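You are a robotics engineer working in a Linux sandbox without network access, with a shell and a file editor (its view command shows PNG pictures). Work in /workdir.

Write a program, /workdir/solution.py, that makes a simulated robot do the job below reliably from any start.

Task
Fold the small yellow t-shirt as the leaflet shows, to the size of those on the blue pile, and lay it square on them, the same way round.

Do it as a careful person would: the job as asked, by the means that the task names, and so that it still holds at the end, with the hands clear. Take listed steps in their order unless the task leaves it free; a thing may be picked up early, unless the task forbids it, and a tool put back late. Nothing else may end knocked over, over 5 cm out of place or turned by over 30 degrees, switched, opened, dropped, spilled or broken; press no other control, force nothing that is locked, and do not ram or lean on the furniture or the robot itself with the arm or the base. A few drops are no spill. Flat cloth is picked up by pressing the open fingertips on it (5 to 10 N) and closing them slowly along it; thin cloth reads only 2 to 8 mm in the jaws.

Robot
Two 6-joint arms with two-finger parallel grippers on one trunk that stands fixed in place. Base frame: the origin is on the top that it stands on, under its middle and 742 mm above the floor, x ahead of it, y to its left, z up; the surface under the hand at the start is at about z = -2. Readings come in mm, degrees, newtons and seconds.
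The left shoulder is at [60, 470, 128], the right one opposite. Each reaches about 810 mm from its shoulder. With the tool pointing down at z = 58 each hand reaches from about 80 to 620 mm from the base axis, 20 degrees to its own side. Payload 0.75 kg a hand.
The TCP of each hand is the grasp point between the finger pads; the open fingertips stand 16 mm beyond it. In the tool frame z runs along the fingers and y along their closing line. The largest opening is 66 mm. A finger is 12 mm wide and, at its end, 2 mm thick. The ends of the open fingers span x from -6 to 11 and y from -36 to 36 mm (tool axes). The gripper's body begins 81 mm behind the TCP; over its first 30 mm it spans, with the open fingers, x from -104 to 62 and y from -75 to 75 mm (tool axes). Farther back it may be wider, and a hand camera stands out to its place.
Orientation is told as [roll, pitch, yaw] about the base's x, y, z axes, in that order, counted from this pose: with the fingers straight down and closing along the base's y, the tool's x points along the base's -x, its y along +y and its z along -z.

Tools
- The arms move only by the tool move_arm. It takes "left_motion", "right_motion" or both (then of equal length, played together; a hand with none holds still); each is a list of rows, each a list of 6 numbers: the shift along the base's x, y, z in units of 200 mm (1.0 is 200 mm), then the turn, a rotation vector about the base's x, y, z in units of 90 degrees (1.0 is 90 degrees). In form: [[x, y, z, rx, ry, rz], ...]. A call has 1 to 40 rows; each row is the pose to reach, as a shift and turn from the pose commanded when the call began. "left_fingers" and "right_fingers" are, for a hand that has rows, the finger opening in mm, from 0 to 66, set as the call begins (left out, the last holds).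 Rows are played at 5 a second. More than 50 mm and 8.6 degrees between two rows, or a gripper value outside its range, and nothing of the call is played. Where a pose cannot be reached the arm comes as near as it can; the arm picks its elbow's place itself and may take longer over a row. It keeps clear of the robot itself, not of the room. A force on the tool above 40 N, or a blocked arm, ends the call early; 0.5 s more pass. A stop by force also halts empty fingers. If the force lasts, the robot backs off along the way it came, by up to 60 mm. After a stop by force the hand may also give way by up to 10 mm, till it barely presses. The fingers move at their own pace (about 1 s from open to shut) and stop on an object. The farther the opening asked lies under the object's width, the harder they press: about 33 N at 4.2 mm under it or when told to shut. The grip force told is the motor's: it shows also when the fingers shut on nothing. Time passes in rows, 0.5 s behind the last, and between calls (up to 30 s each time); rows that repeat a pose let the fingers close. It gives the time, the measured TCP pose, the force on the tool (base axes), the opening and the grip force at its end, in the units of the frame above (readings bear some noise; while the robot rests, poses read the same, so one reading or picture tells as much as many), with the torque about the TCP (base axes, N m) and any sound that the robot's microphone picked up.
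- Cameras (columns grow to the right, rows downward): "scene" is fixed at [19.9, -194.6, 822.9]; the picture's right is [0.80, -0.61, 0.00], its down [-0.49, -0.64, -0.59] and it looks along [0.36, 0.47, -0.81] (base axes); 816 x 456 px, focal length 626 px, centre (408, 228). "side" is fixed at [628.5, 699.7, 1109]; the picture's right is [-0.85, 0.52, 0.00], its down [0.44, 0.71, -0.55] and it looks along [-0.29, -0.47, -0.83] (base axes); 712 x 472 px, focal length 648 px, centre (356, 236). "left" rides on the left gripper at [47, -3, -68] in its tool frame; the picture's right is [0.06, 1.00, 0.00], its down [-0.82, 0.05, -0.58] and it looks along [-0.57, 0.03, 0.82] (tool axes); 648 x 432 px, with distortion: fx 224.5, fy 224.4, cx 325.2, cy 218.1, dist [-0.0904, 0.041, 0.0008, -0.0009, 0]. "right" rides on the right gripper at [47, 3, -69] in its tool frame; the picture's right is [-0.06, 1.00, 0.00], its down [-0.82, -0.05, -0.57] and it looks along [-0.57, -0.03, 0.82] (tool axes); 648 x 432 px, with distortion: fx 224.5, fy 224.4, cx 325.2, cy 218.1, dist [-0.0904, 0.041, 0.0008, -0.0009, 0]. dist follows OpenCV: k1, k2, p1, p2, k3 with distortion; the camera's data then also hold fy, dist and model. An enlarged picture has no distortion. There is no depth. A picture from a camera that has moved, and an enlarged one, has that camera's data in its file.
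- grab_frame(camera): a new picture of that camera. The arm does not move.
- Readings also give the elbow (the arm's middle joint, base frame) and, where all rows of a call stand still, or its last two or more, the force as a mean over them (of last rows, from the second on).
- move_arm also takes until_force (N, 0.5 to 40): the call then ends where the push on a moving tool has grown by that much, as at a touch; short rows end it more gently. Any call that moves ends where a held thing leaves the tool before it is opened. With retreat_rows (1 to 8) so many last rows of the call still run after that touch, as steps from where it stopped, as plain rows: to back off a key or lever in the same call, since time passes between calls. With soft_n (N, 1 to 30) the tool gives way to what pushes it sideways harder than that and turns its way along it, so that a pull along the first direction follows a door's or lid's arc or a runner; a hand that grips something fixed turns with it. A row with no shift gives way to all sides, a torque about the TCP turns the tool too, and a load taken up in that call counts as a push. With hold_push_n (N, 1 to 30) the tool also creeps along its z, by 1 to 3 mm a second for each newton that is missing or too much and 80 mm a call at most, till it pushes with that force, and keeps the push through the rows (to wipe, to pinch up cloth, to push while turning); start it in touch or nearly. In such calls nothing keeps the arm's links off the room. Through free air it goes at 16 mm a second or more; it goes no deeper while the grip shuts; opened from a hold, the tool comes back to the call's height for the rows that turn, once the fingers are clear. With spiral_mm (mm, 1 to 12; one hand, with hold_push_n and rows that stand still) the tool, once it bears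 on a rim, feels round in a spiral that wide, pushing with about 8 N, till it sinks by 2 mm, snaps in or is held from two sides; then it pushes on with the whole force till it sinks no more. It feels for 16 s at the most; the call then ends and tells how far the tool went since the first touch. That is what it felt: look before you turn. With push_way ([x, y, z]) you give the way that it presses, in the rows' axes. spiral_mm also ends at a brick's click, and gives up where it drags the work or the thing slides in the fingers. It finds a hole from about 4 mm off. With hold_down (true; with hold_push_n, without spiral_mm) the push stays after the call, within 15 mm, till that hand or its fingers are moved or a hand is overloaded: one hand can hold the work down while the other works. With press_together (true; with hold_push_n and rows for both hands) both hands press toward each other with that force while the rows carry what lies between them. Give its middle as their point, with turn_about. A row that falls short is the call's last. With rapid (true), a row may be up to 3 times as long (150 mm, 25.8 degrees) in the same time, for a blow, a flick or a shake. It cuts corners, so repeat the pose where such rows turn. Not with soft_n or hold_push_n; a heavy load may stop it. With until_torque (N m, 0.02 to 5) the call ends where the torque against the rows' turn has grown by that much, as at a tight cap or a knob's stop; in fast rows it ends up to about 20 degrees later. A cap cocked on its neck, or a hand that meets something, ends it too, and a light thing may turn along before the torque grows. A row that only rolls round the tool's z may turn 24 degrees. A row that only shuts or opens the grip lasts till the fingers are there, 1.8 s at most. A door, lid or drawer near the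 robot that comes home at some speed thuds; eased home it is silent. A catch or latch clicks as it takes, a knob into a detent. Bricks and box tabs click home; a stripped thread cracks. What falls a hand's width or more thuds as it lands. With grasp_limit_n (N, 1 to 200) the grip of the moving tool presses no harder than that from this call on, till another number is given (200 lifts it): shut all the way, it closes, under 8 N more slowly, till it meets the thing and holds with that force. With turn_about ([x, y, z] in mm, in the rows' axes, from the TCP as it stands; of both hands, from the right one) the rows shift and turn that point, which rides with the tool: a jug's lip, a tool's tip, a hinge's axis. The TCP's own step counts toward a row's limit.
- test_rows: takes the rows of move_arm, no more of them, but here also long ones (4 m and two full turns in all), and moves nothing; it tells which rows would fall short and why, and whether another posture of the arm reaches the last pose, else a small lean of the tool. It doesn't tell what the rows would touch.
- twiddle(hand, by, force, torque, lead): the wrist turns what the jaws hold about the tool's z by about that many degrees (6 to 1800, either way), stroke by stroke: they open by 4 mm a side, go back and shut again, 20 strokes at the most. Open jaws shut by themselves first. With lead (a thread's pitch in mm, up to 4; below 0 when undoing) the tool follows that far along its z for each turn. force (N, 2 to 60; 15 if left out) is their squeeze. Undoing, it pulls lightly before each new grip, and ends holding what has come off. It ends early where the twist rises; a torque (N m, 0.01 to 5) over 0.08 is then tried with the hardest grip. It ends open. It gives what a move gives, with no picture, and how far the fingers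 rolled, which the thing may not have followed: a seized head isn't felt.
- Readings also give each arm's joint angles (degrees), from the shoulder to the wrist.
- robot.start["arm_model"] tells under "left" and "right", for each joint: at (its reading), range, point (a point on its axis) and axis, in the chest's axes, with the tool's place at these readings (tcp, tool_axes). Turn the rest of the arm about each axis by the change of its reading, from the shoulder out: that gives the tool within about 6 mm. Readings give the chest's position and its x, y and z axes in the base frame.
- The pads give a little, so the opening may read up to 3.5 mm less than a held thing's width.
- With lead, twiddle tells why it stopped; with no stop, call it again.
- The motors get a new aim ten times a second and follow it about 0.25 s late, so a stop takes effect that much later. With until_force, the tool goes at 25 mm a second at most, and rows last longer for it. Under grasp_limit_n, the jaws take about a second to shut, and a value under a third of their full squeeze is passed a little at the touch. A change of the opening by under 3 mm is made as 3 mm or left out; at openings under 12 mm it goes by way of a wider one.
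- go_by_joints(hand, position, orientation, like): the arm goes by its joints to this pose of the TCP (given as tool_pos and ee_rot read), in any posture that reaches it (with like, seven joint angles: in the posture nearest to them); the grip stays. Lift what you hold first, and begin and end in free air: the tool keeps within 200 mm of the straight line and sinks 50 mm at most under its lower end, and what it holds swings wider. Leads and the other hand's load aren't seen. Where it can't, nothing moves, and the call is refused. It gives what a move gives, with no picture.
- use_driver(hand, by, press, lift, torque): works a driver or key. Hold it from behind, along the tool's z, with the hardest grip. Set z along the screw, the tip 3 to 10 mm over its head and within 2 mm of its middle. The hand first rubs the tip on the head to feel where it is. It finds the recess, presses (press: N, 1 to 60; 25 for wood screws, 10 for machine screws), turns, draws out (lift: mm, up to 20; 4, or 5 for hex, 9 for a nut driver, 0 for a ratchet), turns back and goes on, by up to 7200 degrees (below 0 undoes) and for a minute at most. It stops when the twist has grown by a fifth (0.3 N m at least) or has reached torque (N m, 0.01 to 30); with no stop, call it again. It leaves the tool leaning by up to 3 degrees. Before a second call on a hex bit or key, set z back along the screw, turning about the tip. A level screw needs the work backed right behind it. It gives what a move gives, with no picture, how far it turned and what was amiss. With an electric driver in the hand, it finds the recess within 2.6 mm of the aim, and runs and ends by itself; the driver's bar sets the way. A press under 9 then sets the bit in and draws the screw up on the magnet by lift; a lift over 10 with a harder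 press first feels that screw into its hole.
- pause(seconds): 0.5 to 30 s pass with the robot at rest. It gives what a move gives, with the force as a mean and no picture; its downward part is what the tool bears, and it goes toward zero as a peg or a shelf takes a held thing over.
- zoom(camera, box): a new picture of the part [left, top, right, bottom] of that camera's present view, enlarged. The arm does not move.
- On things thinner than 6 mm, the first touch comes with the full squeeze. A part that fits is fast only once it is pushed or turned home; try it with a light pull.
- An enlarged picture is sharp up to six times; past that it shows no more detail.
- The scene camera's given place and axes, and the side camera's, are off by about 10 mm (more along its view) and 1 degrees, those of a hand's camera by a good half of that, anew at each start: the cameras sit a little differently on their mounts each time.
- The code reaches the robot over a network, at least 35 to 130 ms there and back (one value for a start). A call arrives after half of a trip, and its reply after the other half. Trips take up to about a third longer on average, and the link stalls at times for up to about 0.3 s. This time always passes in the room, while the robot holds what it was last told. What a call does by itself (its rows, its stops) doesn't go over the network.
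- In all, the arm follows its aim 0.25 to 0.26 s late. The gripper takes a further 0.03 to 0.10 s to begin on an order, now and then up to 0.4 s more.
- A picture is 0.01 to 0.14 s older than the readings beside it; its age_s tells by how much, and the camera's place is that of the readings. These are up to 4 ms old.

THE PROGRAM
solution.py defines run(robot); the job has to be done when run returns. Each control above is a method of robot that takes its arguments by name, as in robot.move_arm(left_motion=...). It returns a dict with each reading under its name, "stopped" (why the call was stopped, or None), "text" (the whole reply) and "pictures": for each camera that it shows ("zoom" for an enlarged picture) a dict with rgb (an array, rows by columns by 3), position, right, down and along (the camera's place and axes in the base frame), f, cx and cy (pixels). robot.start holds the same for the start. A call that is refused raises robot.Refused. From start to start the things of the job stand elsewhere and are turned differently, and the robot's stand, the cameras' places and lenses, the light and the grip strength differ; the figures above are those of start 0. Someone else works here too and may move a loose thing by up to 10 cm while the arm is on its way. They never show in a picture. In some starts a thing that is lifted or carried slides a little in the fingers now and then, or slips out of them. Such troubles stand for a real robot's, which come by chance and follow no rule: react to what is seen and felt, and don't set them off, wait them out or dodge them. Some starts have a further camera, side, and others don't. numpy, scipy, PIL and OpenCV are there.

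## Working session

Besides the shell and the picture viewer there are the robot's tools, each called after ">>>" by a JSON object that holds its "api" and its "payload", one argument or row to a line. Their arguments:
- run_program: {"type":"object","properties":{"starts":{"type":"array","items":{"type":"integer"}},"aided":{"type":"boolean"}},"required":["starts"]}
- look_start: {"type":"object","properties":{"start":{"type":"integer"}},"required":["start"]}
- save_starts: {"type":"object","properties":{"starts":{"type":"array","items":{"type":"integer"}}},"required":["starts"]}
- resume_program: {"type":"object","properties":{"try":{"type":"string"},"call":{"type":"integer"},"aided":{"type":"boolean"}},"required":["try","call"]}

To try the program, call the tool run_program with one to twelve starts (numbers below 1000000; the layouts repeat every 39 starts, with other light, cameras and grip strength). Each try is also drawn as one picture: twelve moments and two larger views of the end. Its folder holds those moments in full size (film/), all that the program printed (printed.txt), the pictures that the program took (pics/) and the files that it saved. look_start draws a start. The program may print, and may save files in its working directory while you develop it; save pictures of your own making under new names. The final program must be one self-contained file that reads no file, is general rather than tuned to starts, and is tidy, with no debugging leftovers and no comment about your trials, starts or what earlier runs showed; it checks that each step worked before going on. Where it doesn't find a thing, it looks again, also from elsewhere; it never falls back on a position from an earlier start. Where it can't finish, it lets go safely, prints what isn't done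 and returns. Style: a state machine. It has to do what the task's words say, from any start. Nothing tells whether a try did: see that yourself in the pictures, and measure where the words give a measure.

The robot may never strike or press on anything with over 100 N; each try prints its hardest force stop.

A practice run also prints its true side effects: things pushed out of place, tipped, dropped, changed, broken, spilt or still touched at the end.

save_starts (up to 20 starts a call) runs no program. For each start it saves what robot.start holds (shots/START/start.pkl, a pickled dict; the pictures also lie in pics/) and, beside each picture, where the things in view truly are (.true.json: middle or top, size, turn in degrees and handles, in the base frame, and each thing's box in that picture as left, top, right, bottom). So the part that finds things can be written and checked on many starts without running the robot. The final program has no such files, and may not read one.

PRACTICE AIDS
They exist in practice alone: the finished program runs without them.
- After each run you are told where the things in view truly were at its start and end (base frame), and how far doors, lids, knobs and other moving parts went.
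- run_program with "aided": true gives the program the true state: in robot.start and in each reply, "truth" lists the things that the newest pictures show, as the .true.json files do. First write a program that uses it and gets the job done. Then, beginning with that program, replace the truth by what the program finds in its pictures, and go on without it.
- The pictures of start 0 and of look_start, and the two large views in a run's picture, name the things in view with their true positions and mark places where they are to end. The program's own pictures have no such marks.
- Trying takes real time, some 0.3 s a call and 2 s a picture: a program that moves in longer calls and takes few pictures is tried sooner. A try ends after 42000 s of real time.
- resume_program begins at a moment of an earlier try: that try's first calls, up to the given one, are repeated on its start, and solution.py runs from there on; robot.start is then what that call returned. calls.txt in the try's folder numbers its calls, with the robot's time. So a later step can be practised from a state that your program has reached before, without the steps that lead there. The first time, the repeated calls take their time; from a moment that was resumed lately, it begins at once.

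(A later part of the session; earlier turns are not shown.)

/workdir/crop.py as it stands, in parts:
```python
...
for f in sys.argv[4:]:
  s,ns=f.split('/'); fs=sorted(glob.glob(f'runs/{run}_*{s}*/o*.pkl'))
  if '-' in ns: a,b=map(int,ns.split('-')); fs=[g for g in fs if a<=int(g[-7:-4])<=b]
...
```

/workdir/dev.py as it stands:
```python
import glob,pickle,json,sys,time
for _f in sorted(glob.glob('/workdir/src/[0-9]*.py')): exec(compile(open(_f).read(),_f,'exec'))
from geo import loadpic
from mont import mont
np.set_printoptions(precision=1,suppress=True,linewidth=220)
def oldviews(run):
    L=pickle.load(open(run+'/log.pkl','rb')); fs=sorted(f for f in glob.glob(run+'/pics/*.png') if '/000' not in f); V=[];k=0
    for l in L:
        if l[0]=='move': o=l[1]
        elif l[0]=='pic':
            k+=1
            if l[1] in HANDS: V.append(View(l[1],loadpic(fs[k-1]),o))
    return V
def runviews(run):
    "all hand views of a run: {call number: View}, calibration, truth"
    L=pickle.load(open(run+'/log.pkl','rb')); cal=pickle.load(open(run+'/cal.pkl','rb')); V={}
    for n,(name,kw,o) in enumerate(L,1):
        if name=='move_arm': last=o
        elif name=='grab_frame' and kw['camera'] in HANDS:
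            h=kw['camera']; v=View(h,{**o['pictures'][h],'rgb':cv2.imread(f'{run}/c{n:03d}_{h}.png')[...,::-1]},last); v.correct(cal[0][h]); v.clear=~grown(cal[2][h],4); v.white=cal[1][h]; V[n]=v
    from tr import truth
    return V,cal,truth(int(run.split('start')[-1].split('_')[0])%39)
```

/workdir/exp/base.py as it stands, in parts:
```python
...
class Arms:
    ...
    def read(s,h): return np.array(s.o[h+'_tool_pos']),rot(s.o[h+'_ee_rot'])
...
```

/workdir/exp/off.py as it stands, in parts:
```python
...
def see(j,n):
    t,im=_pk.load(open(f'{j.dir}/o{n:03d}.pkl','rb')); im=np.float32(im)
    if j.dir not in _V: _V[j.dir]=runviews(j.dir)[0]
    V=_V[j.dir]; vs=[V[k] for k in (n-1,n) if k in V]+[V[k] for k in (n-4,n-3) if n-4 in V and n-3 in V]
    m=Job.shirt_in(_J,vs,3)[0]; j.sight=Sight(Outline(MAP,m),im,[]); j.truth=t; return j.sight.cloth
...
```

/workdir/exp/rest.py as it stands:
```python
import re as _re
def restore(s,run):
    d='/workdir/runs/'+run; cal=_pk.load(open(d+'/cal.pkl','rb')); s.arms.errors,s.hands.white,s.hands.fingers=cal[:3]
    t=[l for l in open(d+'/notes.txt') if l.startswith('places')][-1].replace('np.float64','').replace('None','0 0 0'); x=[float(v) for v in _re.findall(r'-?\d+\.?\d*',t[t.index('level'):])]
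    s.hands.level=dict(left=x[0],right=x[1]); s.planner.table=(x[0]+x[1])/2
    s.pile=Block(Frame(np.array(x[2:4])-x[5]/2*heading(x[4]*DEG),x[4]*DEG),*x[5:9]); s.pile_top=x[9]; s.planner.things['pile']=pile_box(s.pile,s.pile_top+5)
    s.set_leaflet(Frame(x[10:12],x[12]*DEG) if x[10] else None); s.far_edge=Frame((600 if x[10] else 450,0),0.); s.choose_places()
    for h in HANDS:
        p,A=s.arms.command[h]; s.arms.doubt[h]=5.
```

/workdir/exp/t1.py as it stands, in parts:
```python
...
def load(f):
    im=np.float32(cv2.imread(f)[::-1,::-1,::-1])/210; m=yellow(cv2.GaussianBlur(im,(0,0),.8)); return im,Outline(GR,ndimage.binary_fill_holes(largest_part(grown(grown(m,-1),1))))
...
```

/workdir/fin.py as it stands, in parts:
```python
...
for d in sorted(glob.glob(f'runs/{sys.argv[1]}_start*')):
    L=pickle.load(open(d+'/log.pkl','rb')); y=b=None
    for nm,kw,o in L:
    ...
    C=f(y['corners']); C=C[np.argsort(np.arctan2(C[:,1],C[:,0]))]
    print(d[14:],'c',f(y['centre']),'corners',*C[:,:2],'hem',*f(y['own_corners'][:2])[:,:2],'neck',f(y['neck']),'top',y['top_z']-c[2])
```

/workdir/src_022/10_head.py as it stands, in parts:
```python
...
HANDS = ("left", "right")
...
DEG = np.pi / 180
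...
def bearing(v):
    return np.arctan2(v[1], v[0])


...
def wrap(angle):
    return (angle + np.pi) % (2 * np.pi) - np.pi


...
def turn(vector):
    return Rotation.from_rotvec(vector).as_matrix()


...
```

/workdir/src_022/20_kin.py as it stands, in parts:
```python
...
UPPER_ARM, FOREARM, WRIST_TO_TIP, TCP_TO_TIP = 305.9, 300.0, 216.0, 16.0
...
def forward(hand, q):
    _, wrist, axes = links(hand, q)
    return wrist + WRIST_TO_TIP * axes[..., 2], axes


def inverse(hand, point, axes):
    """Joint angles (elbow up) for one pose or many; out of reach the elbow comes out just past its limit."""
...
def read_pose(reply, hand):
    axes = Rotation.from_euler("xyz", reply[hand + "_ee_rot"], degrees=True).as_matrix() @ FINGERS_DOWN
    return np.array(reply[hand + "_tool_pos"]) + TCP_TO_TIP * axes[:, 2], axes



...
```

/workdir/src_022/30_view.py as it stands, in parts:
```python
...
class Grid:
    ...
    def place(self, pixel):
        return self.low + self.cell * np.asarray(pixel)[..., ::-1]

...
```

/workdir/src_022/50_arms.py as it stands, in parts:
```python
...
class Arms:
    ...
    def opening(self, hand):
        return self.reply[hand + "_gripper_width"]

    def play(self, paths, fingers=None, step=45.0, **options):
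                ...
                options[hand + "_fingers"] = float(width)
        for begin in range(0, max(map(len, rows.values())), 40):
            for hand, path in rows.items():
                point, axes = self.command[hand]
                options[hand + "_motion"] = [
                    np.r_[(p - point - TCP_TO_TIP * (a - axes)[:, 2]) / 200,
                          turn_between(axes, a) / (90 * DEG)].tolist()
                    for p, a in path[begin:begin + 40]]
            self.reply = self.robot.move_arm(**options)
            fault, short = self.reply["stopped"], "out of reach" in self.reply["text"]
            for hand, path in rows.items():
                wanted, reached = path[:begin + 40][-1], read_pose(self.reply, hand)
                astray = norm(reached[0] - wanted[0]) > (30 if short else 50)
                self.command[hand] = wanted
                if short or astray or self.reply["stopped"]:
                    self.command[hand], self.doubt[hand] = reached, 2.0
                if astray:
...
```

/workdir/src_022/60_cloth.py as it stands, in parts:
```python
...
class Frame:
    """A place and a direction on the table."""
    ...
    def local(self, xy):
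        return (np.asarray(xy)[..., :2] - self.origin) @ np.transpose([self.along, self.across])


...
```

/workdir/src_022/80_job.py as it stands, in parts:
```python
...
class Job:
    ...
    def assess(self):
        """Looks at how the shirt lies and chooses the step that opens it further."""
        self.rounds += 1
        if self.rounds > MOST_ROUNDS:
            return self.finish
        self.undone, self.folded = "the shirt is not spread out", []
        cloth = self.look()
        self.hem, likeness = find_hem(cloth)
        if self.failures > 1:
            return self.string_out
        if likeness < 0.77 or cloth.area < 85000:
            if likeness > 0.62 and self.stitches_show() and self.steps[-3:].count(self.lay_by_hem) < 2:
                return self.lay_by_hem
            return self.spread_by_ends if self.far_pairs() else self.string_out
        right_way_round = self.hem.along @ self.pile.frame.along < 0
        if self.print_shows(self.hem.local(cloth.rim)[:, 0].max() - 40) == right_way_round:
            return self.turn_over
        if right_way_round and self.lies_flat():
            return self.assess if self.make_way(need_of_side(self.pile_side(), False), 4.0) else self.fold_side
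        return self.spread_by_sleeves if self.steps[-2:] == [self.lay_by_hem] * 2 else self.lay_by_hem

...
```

```bash
cd /workdir && cat exp/off.py | head -n 20; cat > folds.py <<'E'
# folds.py RUN..: for each side fold: grips in the true frame, and the half widths that came of it
exec(open('/workdir/exp/off.py').read())
def edge(c,F,side,us):
    u,v=F.local(c.rim).T
    return np.array([(side*v[abs(u-x)<8]).max(initial=0) for x in us])
def frame(c,t,angle,side,half):
    """through the neck, and half from the edge opposite to side at the hem"""
    F=Frame(t['neck'][:2],angle)
    for _ in range(4): F=Frame(F.origin,F.angle+side*(edge(c,F,-side,[-360])[0]-half)/360)
    return Frame(F.place((-415,0)),F.angle)
US=(45,130,220,300,370); rows=[]
for run in sys.argv[1:]:
  for d in sorted(glob.glob(f'runs/{run}_*')):
    L=pickle.load(open(d+'/log.pkl','rb'))
    if not os.path.exists(d+'/cal.pkl'): continue
    e=pickle.load(open(d+'/cal.pkl','rb'))[0]; ns=sorted(int(f[-7:-4]) for f in glob.glob(d+'/o*.pkl')); n=0; fl=[]
    for l in open(d+'/notes.txt'):
        if l[0]=='#': n=int(l.split()[0][1:])
        if l.startswith('ROUND') and 'fold_side' in l: fl.append(n)
    class j: dir=d
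    for f in fl:
        k=ns.index(f); done=0; half=158
        for a,b in zip(ns[k:k+5],ns[k+1:k+6]):
            c0=see(j,a); t0=j.truth; c1=see(j,b); t1=j.truth; P=[]
            for nm,kw,o in L[a:b]:
                if nm=='move_arm' and all(o[h+'_gripper_width']<12 for h in HANDS): P.append([forward(h,inverse(h,*read_pose(o,h))+e[h][:6]) for h in HANDS]); w=[o[h+'_gripper_width'] for h in HANDS]
            if not P or done==2: continue
            ang=bearing(np.array(t0['neck'][:2])-np.mean(t0['own_corners'][:2],0)[:2]); side=np.sign(Frame(t0['neck'][:2],ang).local([p for p,A in P[0]])[:,1].sum())
            F=frame(c0,t0,ang,side,half); G=frame(c1,t1,F.angle,side,half); o=np.argsort([F.local(p)[0] for p,A in P[0]])
            jaw=lambda A:int(side*wrap(2*(bearing(A[:,1])-F.angle-np.pi/2))/2/DEG)
            r=edge(c1,G,side,US); half=edge(c1,G,side,[55])[0]; done+=1
            tx=' '.join('%s(%3d %3d j%3d)>(%3d %3d j%3d z%2d) w%.1f'%('LR'[i],*(F.local(P[0][i][0])*[1,side]),jaw(P[0][i][1]),*(F.local(P[-1][i][0])*[1,side]),jaw(P[-1][i][1]),P[-1][i][0][2]-P[0][i][0][2],w[i]) for i in o)
            cor=[(X.local(t['own_corners'][:2])*[1,side]) for X,t in((F,t0),(G,t1))]; i=cor[0][:,1].argmax(); sl=(F.local(t0['own_corners'][2:])*[1,side]); 
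            rows.append((done,'%d %s/%3d %s tip %3d corner %3d>%3d slid %2d %2d'%(done,d[-4:],a,tx,sl[:,1].max(),cor[0][i,1],cor[1][i,1],-side*F.local(G.origin)[1],-side*F.local(t1['neck'])[1]),np.int_(r)))
for r in sorted(rows,key=lambda r:r[0]): print(*r[1:])
E
python3 folds.py 021 022
```

```text
exec(open('/workdir/dev.py').read())
import pickle as _pk,glob,os
note=print
exec(open('/workdir/exp/par.py').read()); exec(open('/workdir/exp/rest.py').read())
class RB:
    start=_pk.load(open('/workdir/shots/0/start.pkl','rb')); Refused=KeyError
def job(run,s):
    j=Par(RB); restore(j,f'{run}_start{s}'); j.dir=f'/workdir/runs/{run}_start{s}'; return j
_V={}
class _J: leaflet=None
def see(j,n):
    t,im=_pk.load(open(f'{j.dir}/o{n:03d}.pkl','rb')); im=np.float32(im)
    if j.dir not in _V: _V[j.dir]=runviews(j.dir)[0]
    V=_V[j.dir]; vs=[V[k] for k in (n-1,n) if k in V]+[V[k] for k in (n-4,n-3) if n-4 in V and n-3 in V]
    m=Job.shirt_in(_J,vs,3)[0]; j.sight=Sight(Outline(MAP,m),im,[]); j.truth=t; return j.sight.cloth
def verbose(j):
    P=j.planner; op=P.plan; og=P.gaps; G=[]
    P.gaps=lambda *a:(G.append(og(*a)),G[-1])[1]
    def plan(ways,*a):
        G.clear()
1 1327/101 L( 21 148 j-17)>( 13  51 j-16 z15) w2.6 R(310 182 j -1)>(317  12 j -1 z12) w2.2 tip 181 corner 142> 30 slid -17 -5 [76 83 83 84 84]
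1 1328/ 97 L( 25 143 j  0)>( 21  46 j  0 z18) w2.4 R(317 233 j 29)>(320 -26 j 29 z10) w2.9 tip 234 corner 149> 17 slid -10 -17 [68 69 62 61 56]
1 1330/ 97 L(  8 145 j  2)>( 12  45 j  2 z18) w2.3 R(319 175 j  2)>(335  49 j  2 z16) w4.2 tip 231 corner 154>  6 slid -18 -4 [ 81  87  91  96 101]
1 1332/145 L( 18 140 j-10)>( 19  51 j-10 z 9) w2.3 R(322 157 j  3)>(339  83 j  3 z20) w3.8 tip 231 corner 144> 20 slid -14 -4 [ 80  97 106 134 122]
1 1333/121 L( 14 140 j  0)>( 18  42 j  1 z21) w2.3 R(330 182 j-13)>(341  20 j-28 z12) w3.7 tip 191 corner 145>  0 slid -16 -5 [64 68 71 70 72]
1 1338/108 L( 19 150 j  0)>( 19  49 j  0 z23) w2.2 R(324 225 j 15)>(332 -16 j 14 z11) w2.2 tip 233 corner 150> 22 slid -8  4 [90 94 96 95 96]
1 1342/ 91 R( 36 147 j  0)>( 33  46 j  0 z20) w3.0 L(338 223 j  0)>(348 -15 j-15 z19) w3.7 tip 230 corner 140>  0 slid -12 -10 [70 72 72 73 74]
1 1346/124 L( 18 152 j-16)>( 19  50 j-15 z19) w2.2 R(330 162 j  0)>(340  48 j  0 z15) w3.2 tip 176 corner 154> 22 slid -15 -1 [87 87 80 90 96]
1 1347/125 L( 10 139 j-12)>( 16  32 j-12 z22) w2.2 R(323 137 j  1)>(337  52 j  1 z15) w1.8 tip 214 corner 147>  9 slid -22 -1 [ 80  77  89 114 108]
1 1350/122 L( 27 145 j-16)>( 26  52 j-16 z21) w1.9 R(317 192 j 16)>(331  17 j 16 z19) w4.3 tip 197 corner 137> 27 slid -10 -3 [88 87 88 91 88]
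1 1366/122 L( 15 141 j-13)>( 13  57 j-13 z19) w2.6 R(320 187 j  0)>(333  27 j  1 z18) w4.8 tip 191 corner 149> 21 slid -18 -9 [79 80 79 81 85]
1 1367/ 94 L( 23 139 j  0)>( 19  62 j  1 z17) w2.4 R(327 235 j 30)>(341  -5 j 30 z 9) w2.4 tip 233 corner 148> 15 slid -9 -13 [65 84 87 85 89]
1 1369/104 L( 13 148 j-14)>( 10  62 j-14 z19) w2.3 R(328 215 j-45)>(337   8 j-44 z11) w2.6 tip 230 corner 158> 11 slid -25  2 [70 75 76 79 86]
1 1370/132 L( 15 140 j-14)>( 14  60 j-13 z20) w4.1 R(319 191 j  1)>(334  34 j 16 z16) w3.7 tip 194 corner 122> 19 slid -14 -3 [ 88  92  92  97 103]
1 1371/ 83 L( 16 150 j-15)>( 12  60 j-15 z16) w3.5 R(319 190 j  0)>(330  26 j  0 z14) w3.5 tip 175 corner 141> 12 slid -19 -9 [77 80 83 84 86]
1 1372/122 L( 14 140 j  2)>( 15  54 j  2 z19) w3.1 R(286 211 j 18)>(308  23 j 18 z16) w3.6 tip 239 corner 146>  8 slid -15 -7 [73 75 82 89 95]
1 1376/121 L(  9 152 j-11)>( 12  54 j-11 z26) w1.9 R(326 221 j  2)>(346  24 j  2 z14) w1.9 tip 233 corner 156> 11 slid -30 -3 [ 80  72  74  90 103]
1 1377/160 L( 34 153 j -3)>( 26  55 j -3 z19) w2.2 R(340 190 j 11)>(338 -10 j 25 z11) w2.9 tip 176 corner 152> 18 slid -12 12 [85 86 83 78 71]
1 1385/122 L( 14 146 j-14)>( 11  55 j-13 z22) w3.2 R(315 208 j  0)>(328  12 j 15 z10) w3.0 tip 220 corner 155> 34 slid -15 -10 [83 85 84 85 88]
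1 1388/120 R( 37 153 j -2)>( 29  63 j 12 z18) w2.3 L(310 217 j -1)>(313  -6 j -1 z15) w2.6 tip 225 corner 169> 39 slid -5 -10 [98 92 92 88 88]
1 1395/122 L( 15 150 j-16)>(  8  62 j-16 z14) w4.6 R(321 215 j-16)>(325  -7 j-31 z16) w2.3 tip 232 corner 151> 25 slid -18 -13 [78 82 76 76 77]
2 1327/122 R( 16 152 j-32)>( 13  60 j-31 z16) w2.6 L(310 237 j  0)>(316 -27 j  0 z17) w5.0 tip 249 corner 153> 49 slid -16 -20 [74 75 76 77 80]
2 1328/129 L( 31 151 j-43)>( 33  72 j-43 z23) w3.6 R(345 231 j  1)>(357  17 j  1 z16) w3.4 tip 244 corner 164> 57 slid -1 -17 [ 84  85  96  97 101]
2 1330/120 L( 28 153 j -3)>( 17  59 j -3 z19) w3.0 R(325 169 j-34)>(322  20 j-33 z14) w3.4 tip 236 corner 162>  7 slid -19 -15 [72 67 62 64 57]
2 1332/168 R( 45 144 j-39)>( 29  87 j-39 z25) w2.6 L(339 109 j-10)>(335  27 j-10 z16) w4.0 tip 148 corner 169> 96 slid -11 -20 [ 91  73  58 111  52]
2 1333/146 R( 36 160 j-17)>( 30  70 j-17 z19) w2.3 L(317 227 j -2)>(321 -10 j 11 z15) w4.1 tip 246 corner 174> 39 slid -12 -5 [77 87 84 86 88]
2 1338/126 L( 22 145 j -2)>( 19  51 j -1 z14) w2.6 R(309 241 j-62)>(311 -52 j-62 z 7) w2.7 tip 247 corner 149> 17 slid -14  4 [73 70 61 56 49]
2 1342/113 L( 36 149 j-44)>( 36  60 j-44 z18) w3.7 R(310 221 j  1)>(326   2 j  1 z16) w2.3 tip 229 corner 143> 30 slid -2 -11 [86 82 91 93 96]
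2 1346/148 L( 31 152 j  0)>( 27  48 j  0 z23) w2.7 R(333 178 j-29)>(344  34 j-29 z14) w3.4 tip 250 corner 160> -6 slid -18 -16 [74 75 77 78 80]
2 1347/158 L(  2 148 j  6)>( 11  33 j  5 z21) w2.2 R(309 179 j -8)>(329  90 j -8 z19) w2.1 tip 248 corner 152>-23 slid -27 -10 [ 63  74  89 121 121]
2 1350/145 L( 25 141 j  0)>( 19  51 j  1 z16) w2.5 R(306 231 j-47)>(319 -30 j-47 z16) w3.1 tip 246 corner 144>  3 slid -18 -3 [73 66 61 61 61]
2 1366/149 R( 15 151 j-31)>( 10  63 j-30 z16) w2.9 L(308 235 j  0)>(319  -4 j  0 z15) w3.2 tip 249 corner 151> 33 slid -8 -14 [62 81 83 88 92]
2 1367/126 L( 39 159 j-45)>( 36  49 j-30 z19) w2.7 R(340 234 j  0)>(351  -2 j  0 z15) w1.8 tip 245 corner 159>  2 slid -14 -16 [73 74 81 87 92]
2 1369/129 L( 20 158 j -2)>( 14  85 j -2 z20) w2.3 R(310 248 j-62)>(306  -7 j-62 z10) w3.5 tip 244 corner 160> 12 slid -38 28 [76 78 80 76 71]
2 1370/163 R( 24 146 j-46)>( 16  66 j-45 z11) w3.7 L(305 230 j -2)>(306 -16 j -2 z15) w2.2 tip 246 corner 165> 95 slid  0 -21 [90 85 84 83 84]
2 1371/108 L( 30 143 j -2)>( 24  77 j -2 z13) w2.4 R(282 215 j-31)>(282  -3 j-46 z12) w2.2 tip 211 corner 152> 61 slid -18 -5 [99 88 85 82 81]
2 1372/146 L( 26 147 j -3)>( 17  83 j -3 z17) w3.6 R(320 215 j-66)>(313 -14 j-65 z13) w3.9 tip 249 corner 171> 45 slid -17 -8 [87 72 63 55 49]
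2 1376/146 L( 37 168 j -5)>( 25  83 j -5 z18) w3.3 R(332 236 j-51)>(314 -16 j-51 z13) w2.6 tip 253 corner 184> 37 slid -12 26 [97 96 89 76 65]
2 1377/184 L( 15 136 j  1)>( 14  66 j  1 z16) w2.5 R(307 241 j-58)>(325  -1 j-58 z 7) w2.5 tip 248 corner 149> 29 slid -23 35 [85 86 86 80 75]
2 1385/147 R( 23 159 j-46)>( 17  59 j-45 z13) w2.8 L(325 235 j  0)>(334   0 j  0 z13) w3.7 tip 251 corner 158> 52 slid -13 -15 [58 66 80 87 94]
2 1388/144 R( 19 144 j-28)>( 17  52 j-28 z11) w3.0 L(315 239 j  1)>(332  -1 j  1 z14) w4.2 tip 246 corner 147> 38 slid -3 -17 [ 57  80  91  96 102]
2 1395/154 L( 15 148 j  0)>( 11  67 j  0 z16) w2.3 R(300 236 j-45)>(310   6 j-44 z10) w3.8 tip 246 corner 164>-10 slid -22 12 [65 70 70 68 63]
```

```bash
cd /workdir && cat src/50_arms.py; awk '/^#129 /,/^#144 /' runs/022_start1369/notes.txt | cut -c1-170; awk '/^#149 /,/^#165 /' runs/022_start1366/notes.txt | cut -c1-170
```

```text
# ---------------------------------------------------------------- moving the arms

def in_rows(paths, step, swing):
    """Poses along the hands' joint paths of equal length, no farther apart than step and swing."""
    rows = {hand: [] for hand in paths}
    for k in range(1, max(map(len, paths.values()))):
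        for count in itertools.count(2):
            parts = {hand: forward(hand, np.linspace(path[k - 1], path[k], count))
                     for hand, path in paths.items()}
            if all(norm(np.diff(points, axis=0)).max() <= step
                   and norm(turn_between(axes[:-1], axes[1:])).max() <= swing
                   for points, axes in parts.values()):
                break
        for hand, (points, axes) in parts.items():
            rows[hand] += zip(points[1:], axes[1:])
    return rows


class Arms:
    """Moves the hands to true poses, allowing for the offsets of the joints' readings."""

    def __init__(self, robot):
        self.robot, self.reply = robot, robot.start
        self.errors = {hand: np.zeros(len(ERROR_SPREAD)) for hand in HANDS}
        self.command = {hand: read_pose(self.reply, hand) for hand in HANDS}
        self.doubt = dict.fromkeys(HANDS, 0.2)

    def joints(self, hand):
        return inverse(hand, *self.command[hand]) + self.errors[hand][:6]

    def aim(self, hand):
        return forward(hand, self.joints(hand))

    def pose(self, hand):
        return forward(hand, inverse(hand, *read_pose(self.reply, hand)) + self.errors[hand][:6])

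    def force(self, hand):
        return np.array(self.reply[hand + "_ft_force"])

    def opening(self, hand):
        return self.reply[hand + "_gripper_width"]

    def play(self, paths, fingers=None, step=45.0, **options):
        """Plays a joint path for each hand named; returns None, or why it ended early."""
        rapid = step > 48
        paths = {hand: np.array([self.joints(hand), *path]) - self.errors[hand][:6]
                 for hand, path in paths.items()}
        rows = in_rows(paths, step, (20 if rapid else 8.3) * DEG)
        if rapid:
            options["rapid"] = True
        for hand in rows:
            width = fingers.get(hand) if isinstance(fingers, dict) else fingers
            if width is not None:
                options[hand + "_fingers"] = float(width)
        for begin in range(0, max(map(len, rows.values())), 40):
            for hand, path in rows.items():
                point, axes = self.command[hand]
                options[hand + "_motion"] = [
                    np.r_[(p - point - TCP_TO_TIP * (a - axes)[:, 2]) / 200,
                          turn_between(axes, a) / (90 * DEG)].tolist()
                    for p, a in path[begin:begin + 40]]
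            self.reply = self.robot.move_arm(**options)
            fault, short = self.reply["stopped"], "out of reach" in self.reply["text"]
            for hand, path in rows.items():
                wanted, reached = path[:begin + 40][-1], read_pose(self.reply, hand)
                astray = norm(reached[0] - wanted[0]) > (30 if short else 50)
                self.command[hand] = wanted
                if short or astray or self.reply["stopped"]:
                    self.command[hand], self.doubt[hand] = reached, 2.0
                if astray:
                    fault = fault or "the %s hand did not get there" % hand
            if fault:
                return fault
        return None

    def pressed(self, hand, depth):
        """After the hand has crept to a force: its command lies about this far beyond where it stands."""
        point, axes = self.command[hand]
        beyond = (point - read_pose(self.reply, hand)[0]) @ axes[:, 2]
        self.command[hand] = point + (depth - beyond) * axes[:, 2], axes
        self.doubt[hand] += 0.8

    def hangs_free(self, hand):
        """In free air the hand stands about where its command is, which tells how far that has crept."""
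        point, axes = self.command[hand]
        self.doubt[hand] = share = self.doubt[hand] / (1 + self.doubt[hand])
        self.command[hand] = point + share * (read_pose(self.reply, hand)[0] - point), axes

    def view(self, hand):
        view = View(hand, self.robot.grab_frame(camera=hand)["pictures"][hand], self.reply)
        view.correct(self.errors[hand])
        return view

#129 pic right
  truth own [[475, 168, 0], [481, 7, 10], [148, -11, 17], [155, 242, 0]] neck [65.0, -6.0, -5.0] open 0.73 top 21.0 {}
NOTE side [1] [82 86 87 85 86 87 88] [-148 -151 -153 -156 -217 -238 -173] [ -3 435]
#130 188.6s/920 rows 12 l:[450 163  37] F[ 0.6 -0.3  1.8] w31.9/0 r:[171 229  27] F[0.2 1.8 1.6] w31.6/0 
#131 190.0s/928 rows 4 l:[458 157  -4] F[ 0.8 -0.3  4. ] w31.9/0 r:[172 238  -5] F[ 0.2 -4.3 10.2] w31.9/0 
#132 190.8s/938 rows 1 l:[459 156  -5] F[-0.3  0.   8.9] w31.9/0 
#133 196.4s/1007 rows 1 l:[455 157  -5] F[ 1.3 -1.3  6.2] w2.3/29 r:[176 238  -4] F[ 1.2 -0.4  7.9] w3.8/7 
#134 201.5s/1066 rows 20 l:[457  87  27] F[-0.6  0.6  1.3] w2.3/29 r:[171 -18  20] F[-0.3  0.8  0.6] w3.5/6 
#135 202.3s/1076 rows 1 l:[461  83  16] F[-4.9  6.  -1.4] w2.3/29 r:[174 -19  10] F[-1.5 -2.1  2. ] w3.5/6 
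#136 203.1s/1087 rows 1 r:[177 -14  11] F[-0.7 -2.7  1.3] w3.5/6 
  tools (array([ 13,  33, -93]), array([  8, -94, -32])) (array([ -1,  53, -84]), array([-86,  41,  27]))
#137 204.1s/1100 rows 1 l:[461  82  16] F[-1.1  0.7 -0.2] w16.2/0 r:[177 -13  11] F[ 0.4 -1.7  1.3] w15.4/0 
#138 205.8s/1124 rows 5 l:[463  38  49] F[ 0.8 -0.6 -2.6] w50.2/0 r:[200 -50  60] F[ 0.4 -0.9 -2.7] w50.5/0 
#139 208.2s/1131 rows 9 l:[236 215 375] F[ 2.1 -2.6  3. ] w66.1/0 r:[ 222 -175  369] F[-0.2 -0.3 -0.2] w66.1/0 
#140 pic left
#141 pic right
#142 210.0s/1133 rows 4 l:[318 457 371] F[2.3 1.1 2.9] w66.1/0 r:[ 311 -381  361] F[2.5 1.1 2.6] w66.1/0 
#143 pic left
#144 pic right
#149 pic right
  truth own [[465, 129, -3], [473, -45, 11], [151, -73, 19], [140, 213, -1]] neck [61.0, -40.0, -3.0] open 0.73 top 28.0 {}
NOTE side [1] [89 86 86 84 85 88 90] [-154 -153 -155 -157 -213 -239 -161] [ -5 426]
#150 216.8s/1389 rows 10 l:[150 209  40] F[-0.3  0.5  0.8] w31.7/0 r:[442 122  33] F[0.6 0.1 0.4] w31.7/0 
#151 218.2s/1403 rows 4 l:[155 203   0] F[-0.1 -0.8  1.4] w31.7/0 r:[446 131   2] F[-0.7 -1.2  7.8] w31.7/0 
#152 219.0s/1412 rows 1 l:[156 202  -2] F[0.3 0.8 3.8] w31.7/0 
#153 219.7s/1421 rows 1 l:[156 202  -2] F[-0.2  1.  11. ] w31.7/1 
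#154 225.3s/1500 rows 1 l:[156 204  -2] F[ 1.1 -1.9  7.5] w3.5/5 r:[449 130   1] F[ 3.6  4.5 10.4] w3.2/6 
#155 229.7s/1557 rows 18 l:[154 -24  18] F[-1.5  6.6  0.6] w3.2/3 r:[444  35   4] F[1.7 4.5 2.7] w2.9/5 
#156 230.5s/1570 rows 1 l:[155 -34  15] F[-0.6  6.9  0.5] w3.2/4 r:[456  42  20] F[-3.6 -4.2  1.1] w2.9/4 
#157 231.3s/1580 rows 1 r:[456  42  16] F[-2.7 -2.5  0.6] w2.9/5 
  tools (array([ 16,  29, -94]), array([-4, 95, 29])) (array([ 23,  47, -84]), array([-52,  79,  30]))
#158 233.1s/1603 rows 1 l:[156 -34  15] F[-0.4  4.9 -0.4] w16.3/0 r:[457  41  15] F[-1.7 -0.8  1.1] w16.0/0 
#159 234.8s/1622 rows 5 l:[159 -79  49] F[ 0.3  0.5 -1.4] w50.2/0 r:[470  -4  51] F[ 1.   0.1 -2.4] w49.9/0 
#160 237.6s/1627 rows 11 l:[225 236 371] F[-0.5 -1.5  2.1] w65.9/0 r:[ 224 -165  355] F[-0.6 -0.3 -1. ] w65.9/0 
#161 pic left
#162 pic right
#163 239.2s/1629 rows 3 l:[308 459 361] F[ 2.5 -0.4  2. ] w65.9/0 r:[ 310 -388  368] F[2.  1.9 2.4] w65.9/0 
#164 pic left
#165 pic right
```

```bash
cd /workdir && cat > rows.py <<'E'
exec(open('/workdir/dev.py').read())
import pickle
run,n=sys.argv[1],int(sys.argv[2]); L=pickle.load(open(f'runs/{run}/log.pkl','rb')); e=pickle.load(open(f'runs/{run}/cal.pkl','rb'))[0]
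nm,kw,o=L[n-1]; b=L[n-2][2]
for k in range(len(kw.get('left_motion') or kw['right_motion'])):
    out=[]
    for h in HANDS:
        if h+'_motion' not in kw: continue
        p,A=read_pose(b,h); r=np.array(kw[h+'_motion'][k]); B=turn(r[3:]*np.pi/2)@A; q=p+200*r[:3]+TCP_TO_TIP*(B-A)[:,2]
        low=min((q+B@[x,y,-97] for x in(-104,62) for y in(-75,75)),key=lambda t:t[2])
        out+=[np.int_(q),np.int_(100*B[:,2]),np.int_(100*B[:,0]),np.int_(low)]
    print(*out)
E
python3 rows.py 022_start1369 134; echo; python3 rows.py 022_start1366 155; sed -n 1,88p src/20_kin.py
```

```text
[452 156   5] [  1   2 -99] [99  7  1] [353  71  98] [176 234  12] [ 30  58 -74] [-44 -60 -66] [181  99  37]
[450 156  15] [  1   2 -99] [99  7  1] [351  71 109] [175 230  29] [ 27  57 -76] [-56 -55 -61] [172  94  52]
[448 156  26] [  1   2 -99] [99  7  1] [349  71 119] [172 226  46] [ 23  57 -78] [-66 -49 -55] [162  91  68]
[448 154  32] [  1   2 -99] [99  7  1] [349  69 126] [172 217  58] [ 24  55 -79] [-56 -58 -58] [172  83  86]
[449 151  39] [  1   2 -99] [99  7  1] [349  66 132] [173 208  69] [ 26  53 -80] [-46 -66 -58] [182  75 105]
[449 149  45] [  1   2 -99] [99  7  1] [350  63 139] [173 198  81] [ 27  51 -81] [-35 -73 -58] [ 57 137 122]
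[449 145  50] [  1   2 -99] [99  7  1] [350  59 143] [174 184  86] [ 18  50 -84] [-41 -73 -53] [197  56 129]
[450 141  54] [  1   2 -99] [99  7  1] [351  55 148] [173 170  95] [  8  50 -85] [-46 -74 -48] [202  42 135]
[450 137  59] [  1   2 -99] [99  7  1] [351  51 153] [171 158 107] [ -1  52 -85] [-51 -73 -44] [205  29 141]
[450 132  59] [  5  13 -98] [99  5  5] [346  40 139] [172 143 111] [ -1  52 -85] [-51 -73 -44] [206  14 145]
[451 127  61] [ 10  23 -96] [99  3 11] [342  28 126] [173 126 114] [ -1  52 -85] [-51 -73 -44] [207  -1 148]
[451 122  66] [ 16  32 -93] [98  2 18] [339  17 114] [173 109 117] [ -1  52 -85] [-51 -73 -44] [207 -19 150]
[452 115  65] [ 16  32 -93] [98  2 18] [340  10 113] [174  86 115] [ -1  52 -84] [-51 -73 -44] [208 -42 148]
[453 108  64] [ 16  32 -93] [98  2 18] [341   3 112] [174  61 112] [ -1  52 -84] [-51 -73 -44] [208 -67 145]
[454 102  59] [ 16  32 -93] [98  2 18] [342  -2 108] [174  41 102] [ -1  52 -84] [-51 -73 -44] [208 -87 136]
[454  96  55] [ 16  32 -93] [98  2 18] [342  -8 103] [175  19  93] [ -1  52 -84] [-51 -73 -44] [ 208 -109  126]
[455  92  47] [ 16  32 -93] [98  2 18] [343 -12  95] [175   7  78] [ -1  53 -84] [-51 -73 -44] [ 209 -121  111]
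[455  88  39] [ 16  32 -93] [98  2 18] [343 -16  88] [175  -7  63] [ -1  53 -84] [-51 -72 -44] [ 209 -136   96]
[455  87  30] [ 16  32 -93] [98  2 18] [343 -17  79] [175 -10  46] [ -2  53 -84] [-51 -72 -44] [ 209 -140   78]
[455  85  21] [ 16  32 -93] [98  2 18] [343 -19  69] [175 -16  28] [ -1  53 -84] [-51 -72 -44] [ 209 -145   60]

[154 201  11] [  0   1 -99] [-99  -2   0] [ 94 122 107] [448 125   9] [ 52  42 -73] [-58 -44 -67] [407  -2  37]
[153 199  25] [  0   1 -99] [-99  -2   0] [ 93 121 121] [448 123  20] [ 44  47 -75] [-64 -41 -64] [410  -6  45]
[151 198  40] [  0   1 -99] [-99  -2   0] [ 91 119 135] [447 122  36] [ 37  52 -75] [-69 -37 -60] [413  -9  54]
[151 185  56] [  0   1 -99] [-99  -2   0] [ 91 106 151] [448 117  46] [ 37  52 -75] [-69 -37 -60] [413 -14  65]
[151 172  73] [  0   1 -99] [-99  -2   0] [ 91  94 168] [448 112  56] [ 37  52 -75] [-69 -37 -60] [414 -19  75]
[152 159  81] [  0  11 -99] [-99  -2   0] [258  75 168] [449 107  61] [ 37  52 -75] [-69 -37 -60] [414 -23  80]
[152 146  89] [ -1  21 -97] [-99  -2   0] [259  54 167] [449 103  66] [ 37  52 -75] [-69 -37 -60] [415 -28  85]
[152 134  97] [  0  30 -95] [-99  -2   0] [259  35 166] [450  98  71] [ 37  52 -75] [-69 -37 -60] [415 -33  89]
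[152 111 102] [  0  30 -95] [-99  -2   0] [259  12 171] [452  89  73] [ 32  50 -79] [-72 -40 -55] [420 -41  99]
[152  89 107] [  0  30 -95] [-99  -2   0] [259  -9 175] [452  81  77] [ 26  48 -83] [-74 -44 -49] [425 -49 109]
[153  65 105] [  0  30 -95] [-99  -2   0] [259 -32 174] [453  73  76] [ 26  48 -83] [-74 -44 -49] [426 -57 108]
[152  43 101] [  0  30 -95] [-99  -2   0] [ 93 -59 170] [453  64  75] [ 26  48 -83] [-74 -44 -49] [426 -66 107]
[153  23  93] [  0  31 -95] [-99  -2   0] [ 94 -79 162] [454  57  70] [ 26  48 -83] [-74 -44 -49] [427 -73 102]
[153   5  83] [  0  31 -95] [-99  -2   0] [ 93 -97 152] [454  50  65] [ 26  48 -83] [-74 -44 -49] [428 -80  97]
[153  -7  68] [  7  31 -94] [-99   0  -8] [  86 -109  131] [455  45  57] [ 26  48 -83] [-74 -44 -49] [428 -85  89]
[153 -19  55] [ 16  31 -93] [-98   2 -16] [  78 -120  111] [455  41  49] [ 26  48 -83] [-74 -44 -49] [429 -89  81]
[153 -24  38] [ 16  31 -93] [-98   2 -16] [  78 -124   94] [455  39  39] [ 26  48 -83] [-74 -44 -49] [429 -91  71]
[153 -28  21] [ 16  31 -93] [-98   2 -16] [  78 -129   77] [455  37  29] [ 26  48 -83] [-74 -44 -49] [429 -93  61]

# ---------------------------------------------------------------- the arms' geometry

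SHOULDER = {hand: np.array([60.0, 470.0 * SIDE[hand], 128.0]) for hand in HANDS}
UPPER_ARM, FOREARM, WRIST_TO_TIP, TCP_TO_TIP = 305.9, 300.0, 216.0, 16.0
JOINT_LOW = np.array([-170, -88, 25, -165, 8, -168]) * DEG
JOINT_HIGH = np.array([170, 79, 162, 165, 123, 168]) * DEG
FINGERS_DOWN = np.diag([-1.0, 1.0, -1.0])
OPEN = 66.0


def spin(axis, angle):
    """Turns (one or many) about the x, y or z axis, given as 0, 1 or 2."""
    one, two = (axis + 1) % 3, (axis + 2) % 3
    matrix = np.zeros(np.shape(angle) + (3, 3))
    matrix[..., axis, axis] = 1
    matrix[..., one, one] = matrix[..., two, two] = np.cos(angle)
    matrix[..., two, one], matrix[..., one, two] = np.sin(angle), -np.sin(angle)
    return matrix


def tool_axes(yaw, lean=0.0, toward=0.0):
    """Fingers down at this yaw, then leaned so that they point toward that bearing."""
    return spin(2, toward) @ spin(1, -lean) @ spin(2, yaw - toward) @ FINGERS_DOWN


def links(hand, q):
    """Elbow, wrist and tool axes for the joints q: swivel, shoulder, elbow, roll, pitch, roll."""
    q = np.moveaxis(q, -1, 0)
    upper = spin(2, q[0]) @ spin(1, q[1])
    fore = upper @ spin(1, q[2])
    elbow = SHOULDER[hand] + UPPER_ARM * upper[..., 2]
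    return elbow, elbow + FOREARM * fore[..., 2], fore @ spin(2, q[3]) @ spin(1, q[4]) @ spin(2, q[5])


def forward(hand, q):
    _, wrist, axes = links(hand, q)
    return wrist + WRIST_TO_TIP * axes[..., 2], axes


def inverse(hand, point, axes):
    """Joint angles (elbow up) for one pose or many; out of reach the elbow comes out just past its limit."""
    w = point - WRIST_TO_TIP * axes[..., 2] - SHOULDER[hand]
    swivel = np.arctan2(w[..., 1], w[..., 0])
    bend = (norm(w) ** 2 - UPPER_ARM ** 2 - FOREARM ** 2) / (2 * UPPER_ARM * FOREARM)
    elbow = np.arccos(np.clip(bend, -1, np.cos(JOINT_LOW[2] - 0.06)))
    shoulder = (np.arctan2(norm(w[..., :2]), w[..., 2])
                - np.arctan2(FOREARM * np.sin(elbow), UPPER_ARM + FOREARM * np.cos(elbow)))
    m = spin(1, -shoulder - elbow) @ spin(2, -swivel) @ axes
    return np.stack([swivel, shoulder, elbow, np.arctan2(m[..., 1, 2], m[..., 0, 2]),
                     np.arccos(np.clip(m[..., 2, 2], -1, 1)),
                     np.arctan2(m[..., 2, 1], -m[..., 2, 0])], -1)


def azimuth(hand, point):
    return bearing(np.asarray(point)[:2] - SHOULDER[hand][:2])


def read_pose(reply, hand):
    axes = Rotation.from_euler("xyz", reply[hand + "_ee_rot"], degrees=True).as_matrix() @ FINGERS_DOWN
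    return np.array(reply[hand + "_tool_pos"]) + TCP_TO_TIP * axes[:, 2], axes



# Balls that cover the gripper: x, y, z from the fingertips' middle, share of the opening in y, radius.
GRIPPER = np.array([[2, 3, -10, 0.5, 9], [2, -3, -10, -0.5, 9], [0, 7, -42, 0.5, 16],
                    [0, -7, -42, -0.5, 16], [0, 10, -80, 0.5, 24], [0, -10, -80, -0.5, 24],
                    [0, 52, -110, 0, 30], [0, -52, -110, 0, 30], [47, 0, -92, 0, 22],
                    [-82, 10, -125, 0, 33], [-82, -10, -125, 0, 33], [-40, 0, -150, 0, 26],
                    [0, 0, -150, 0, 42], [0, 0, -216, 0, 42]])
ALONG_LINK = np.array([0.0, 0.2, 0.4, 0.6, 0.8])[:, None]
RADII = np.r_[GRIPPER[:, 4], [40] * 9]


def body(hand, q, opening):
    """Middles of the balls that cover the gripper, the forearm and the upper arm."""
    elbow, wrist, axes = links(hand, q)
    elbow, wrist = elbow[..., None, :], wrist[..., None, :]
    local = GRIPPER[:, :3] + np.outer(GRIPPER[:, 3], [0, opening, 0]) + WRIST_TO_TIP * UP
    return np.concatenate([wrist + local @ np.swapaxes(axes, -1, -2), elbow + ALONG_LINK * (wrist - elbow),
                           elbow + ALONG_LINK[1:] * (SHOULDER[hand] - elbow)], -2)


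def gap_between(balls, others):
    """The least distance between two arms' balls (one set or many)."""
    squares = ((balls ** 2).sum(-1)[..., None] + (others ** 2).sum(-1)[..., None, :]
               - 2 * balls @ np.swapaxes(others, -1, -2))
    return (np.sqrt(np.maximum(squares, 0)) - RADII[:, None] - RADII).min((-2, -1))
```

```bash
cd /workdir && ls runs/022_start1371/film runs/022_start1371/pics | head -n 40; ls runs/022_start1371/*.png | tail -n 20; python3 - <<'E'
import cv2,numpy as np
ims=[cv2.imread(f'runs/022_start{s}/film.png')[-400:] for s in (1371,1376,1377,1369)]
print([i.shape for i in ims]); cv2.imwrite('v/a.png',np.vstack(ims))
E
```

```text
runs/022_start1371/film:
00_0s.png
01_23s.png
02_47s.png
03_69s.png
04_84s.png
05_101s.png
06_121s.png
07_144s.png
08_172s.png
09_204s.png
10_241s.png
11_281s.png

runs/022_start1371/pics:
000_left.json
000_left.png
000_right.json
000_right.png
000_scene.json
000_scene.png
000_side.json
000_side.png
002_left.json
002_left.png
003_right.json
003_right.png
005_left.json
005_left.png
006_right.json
006_right.png
009_left.json
009_left.png
010_right.json
010_right.png
012_left.json
012_left.png
013_right.json
013_right.png
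015_left.json
runs/022_start1371/c149_left.png
runs/022_start1371/c150_right.png
runs/022_start1371/c165_right.png
runs/022_start1371/c171_right.png
runs/022_start1371/c186_right.png
runs/022_start1371/c200_right.png
runs/022_start1371/film.png
runs/022_start1371/o038.png
runs/022_start1371/o052.png
runs/022_start1371/o069.png
runs/022_start1371/o083.png
runs/022_start1371/o098.png
runs/022_start1371/o108.png
runs/022_start1371/o123.png
runs/022_start1371/o133.png
runs/022_start1371/o150.png
runs/022_start1371/o165.png
runs/022_start1371/o171.png
runs/022_start1371/o186.png
runs/022_start1371/o200.png
[(400, 1280, 3), (400, 1280, 3), (400, 1280, 3), (400, 1280, 3)]
```

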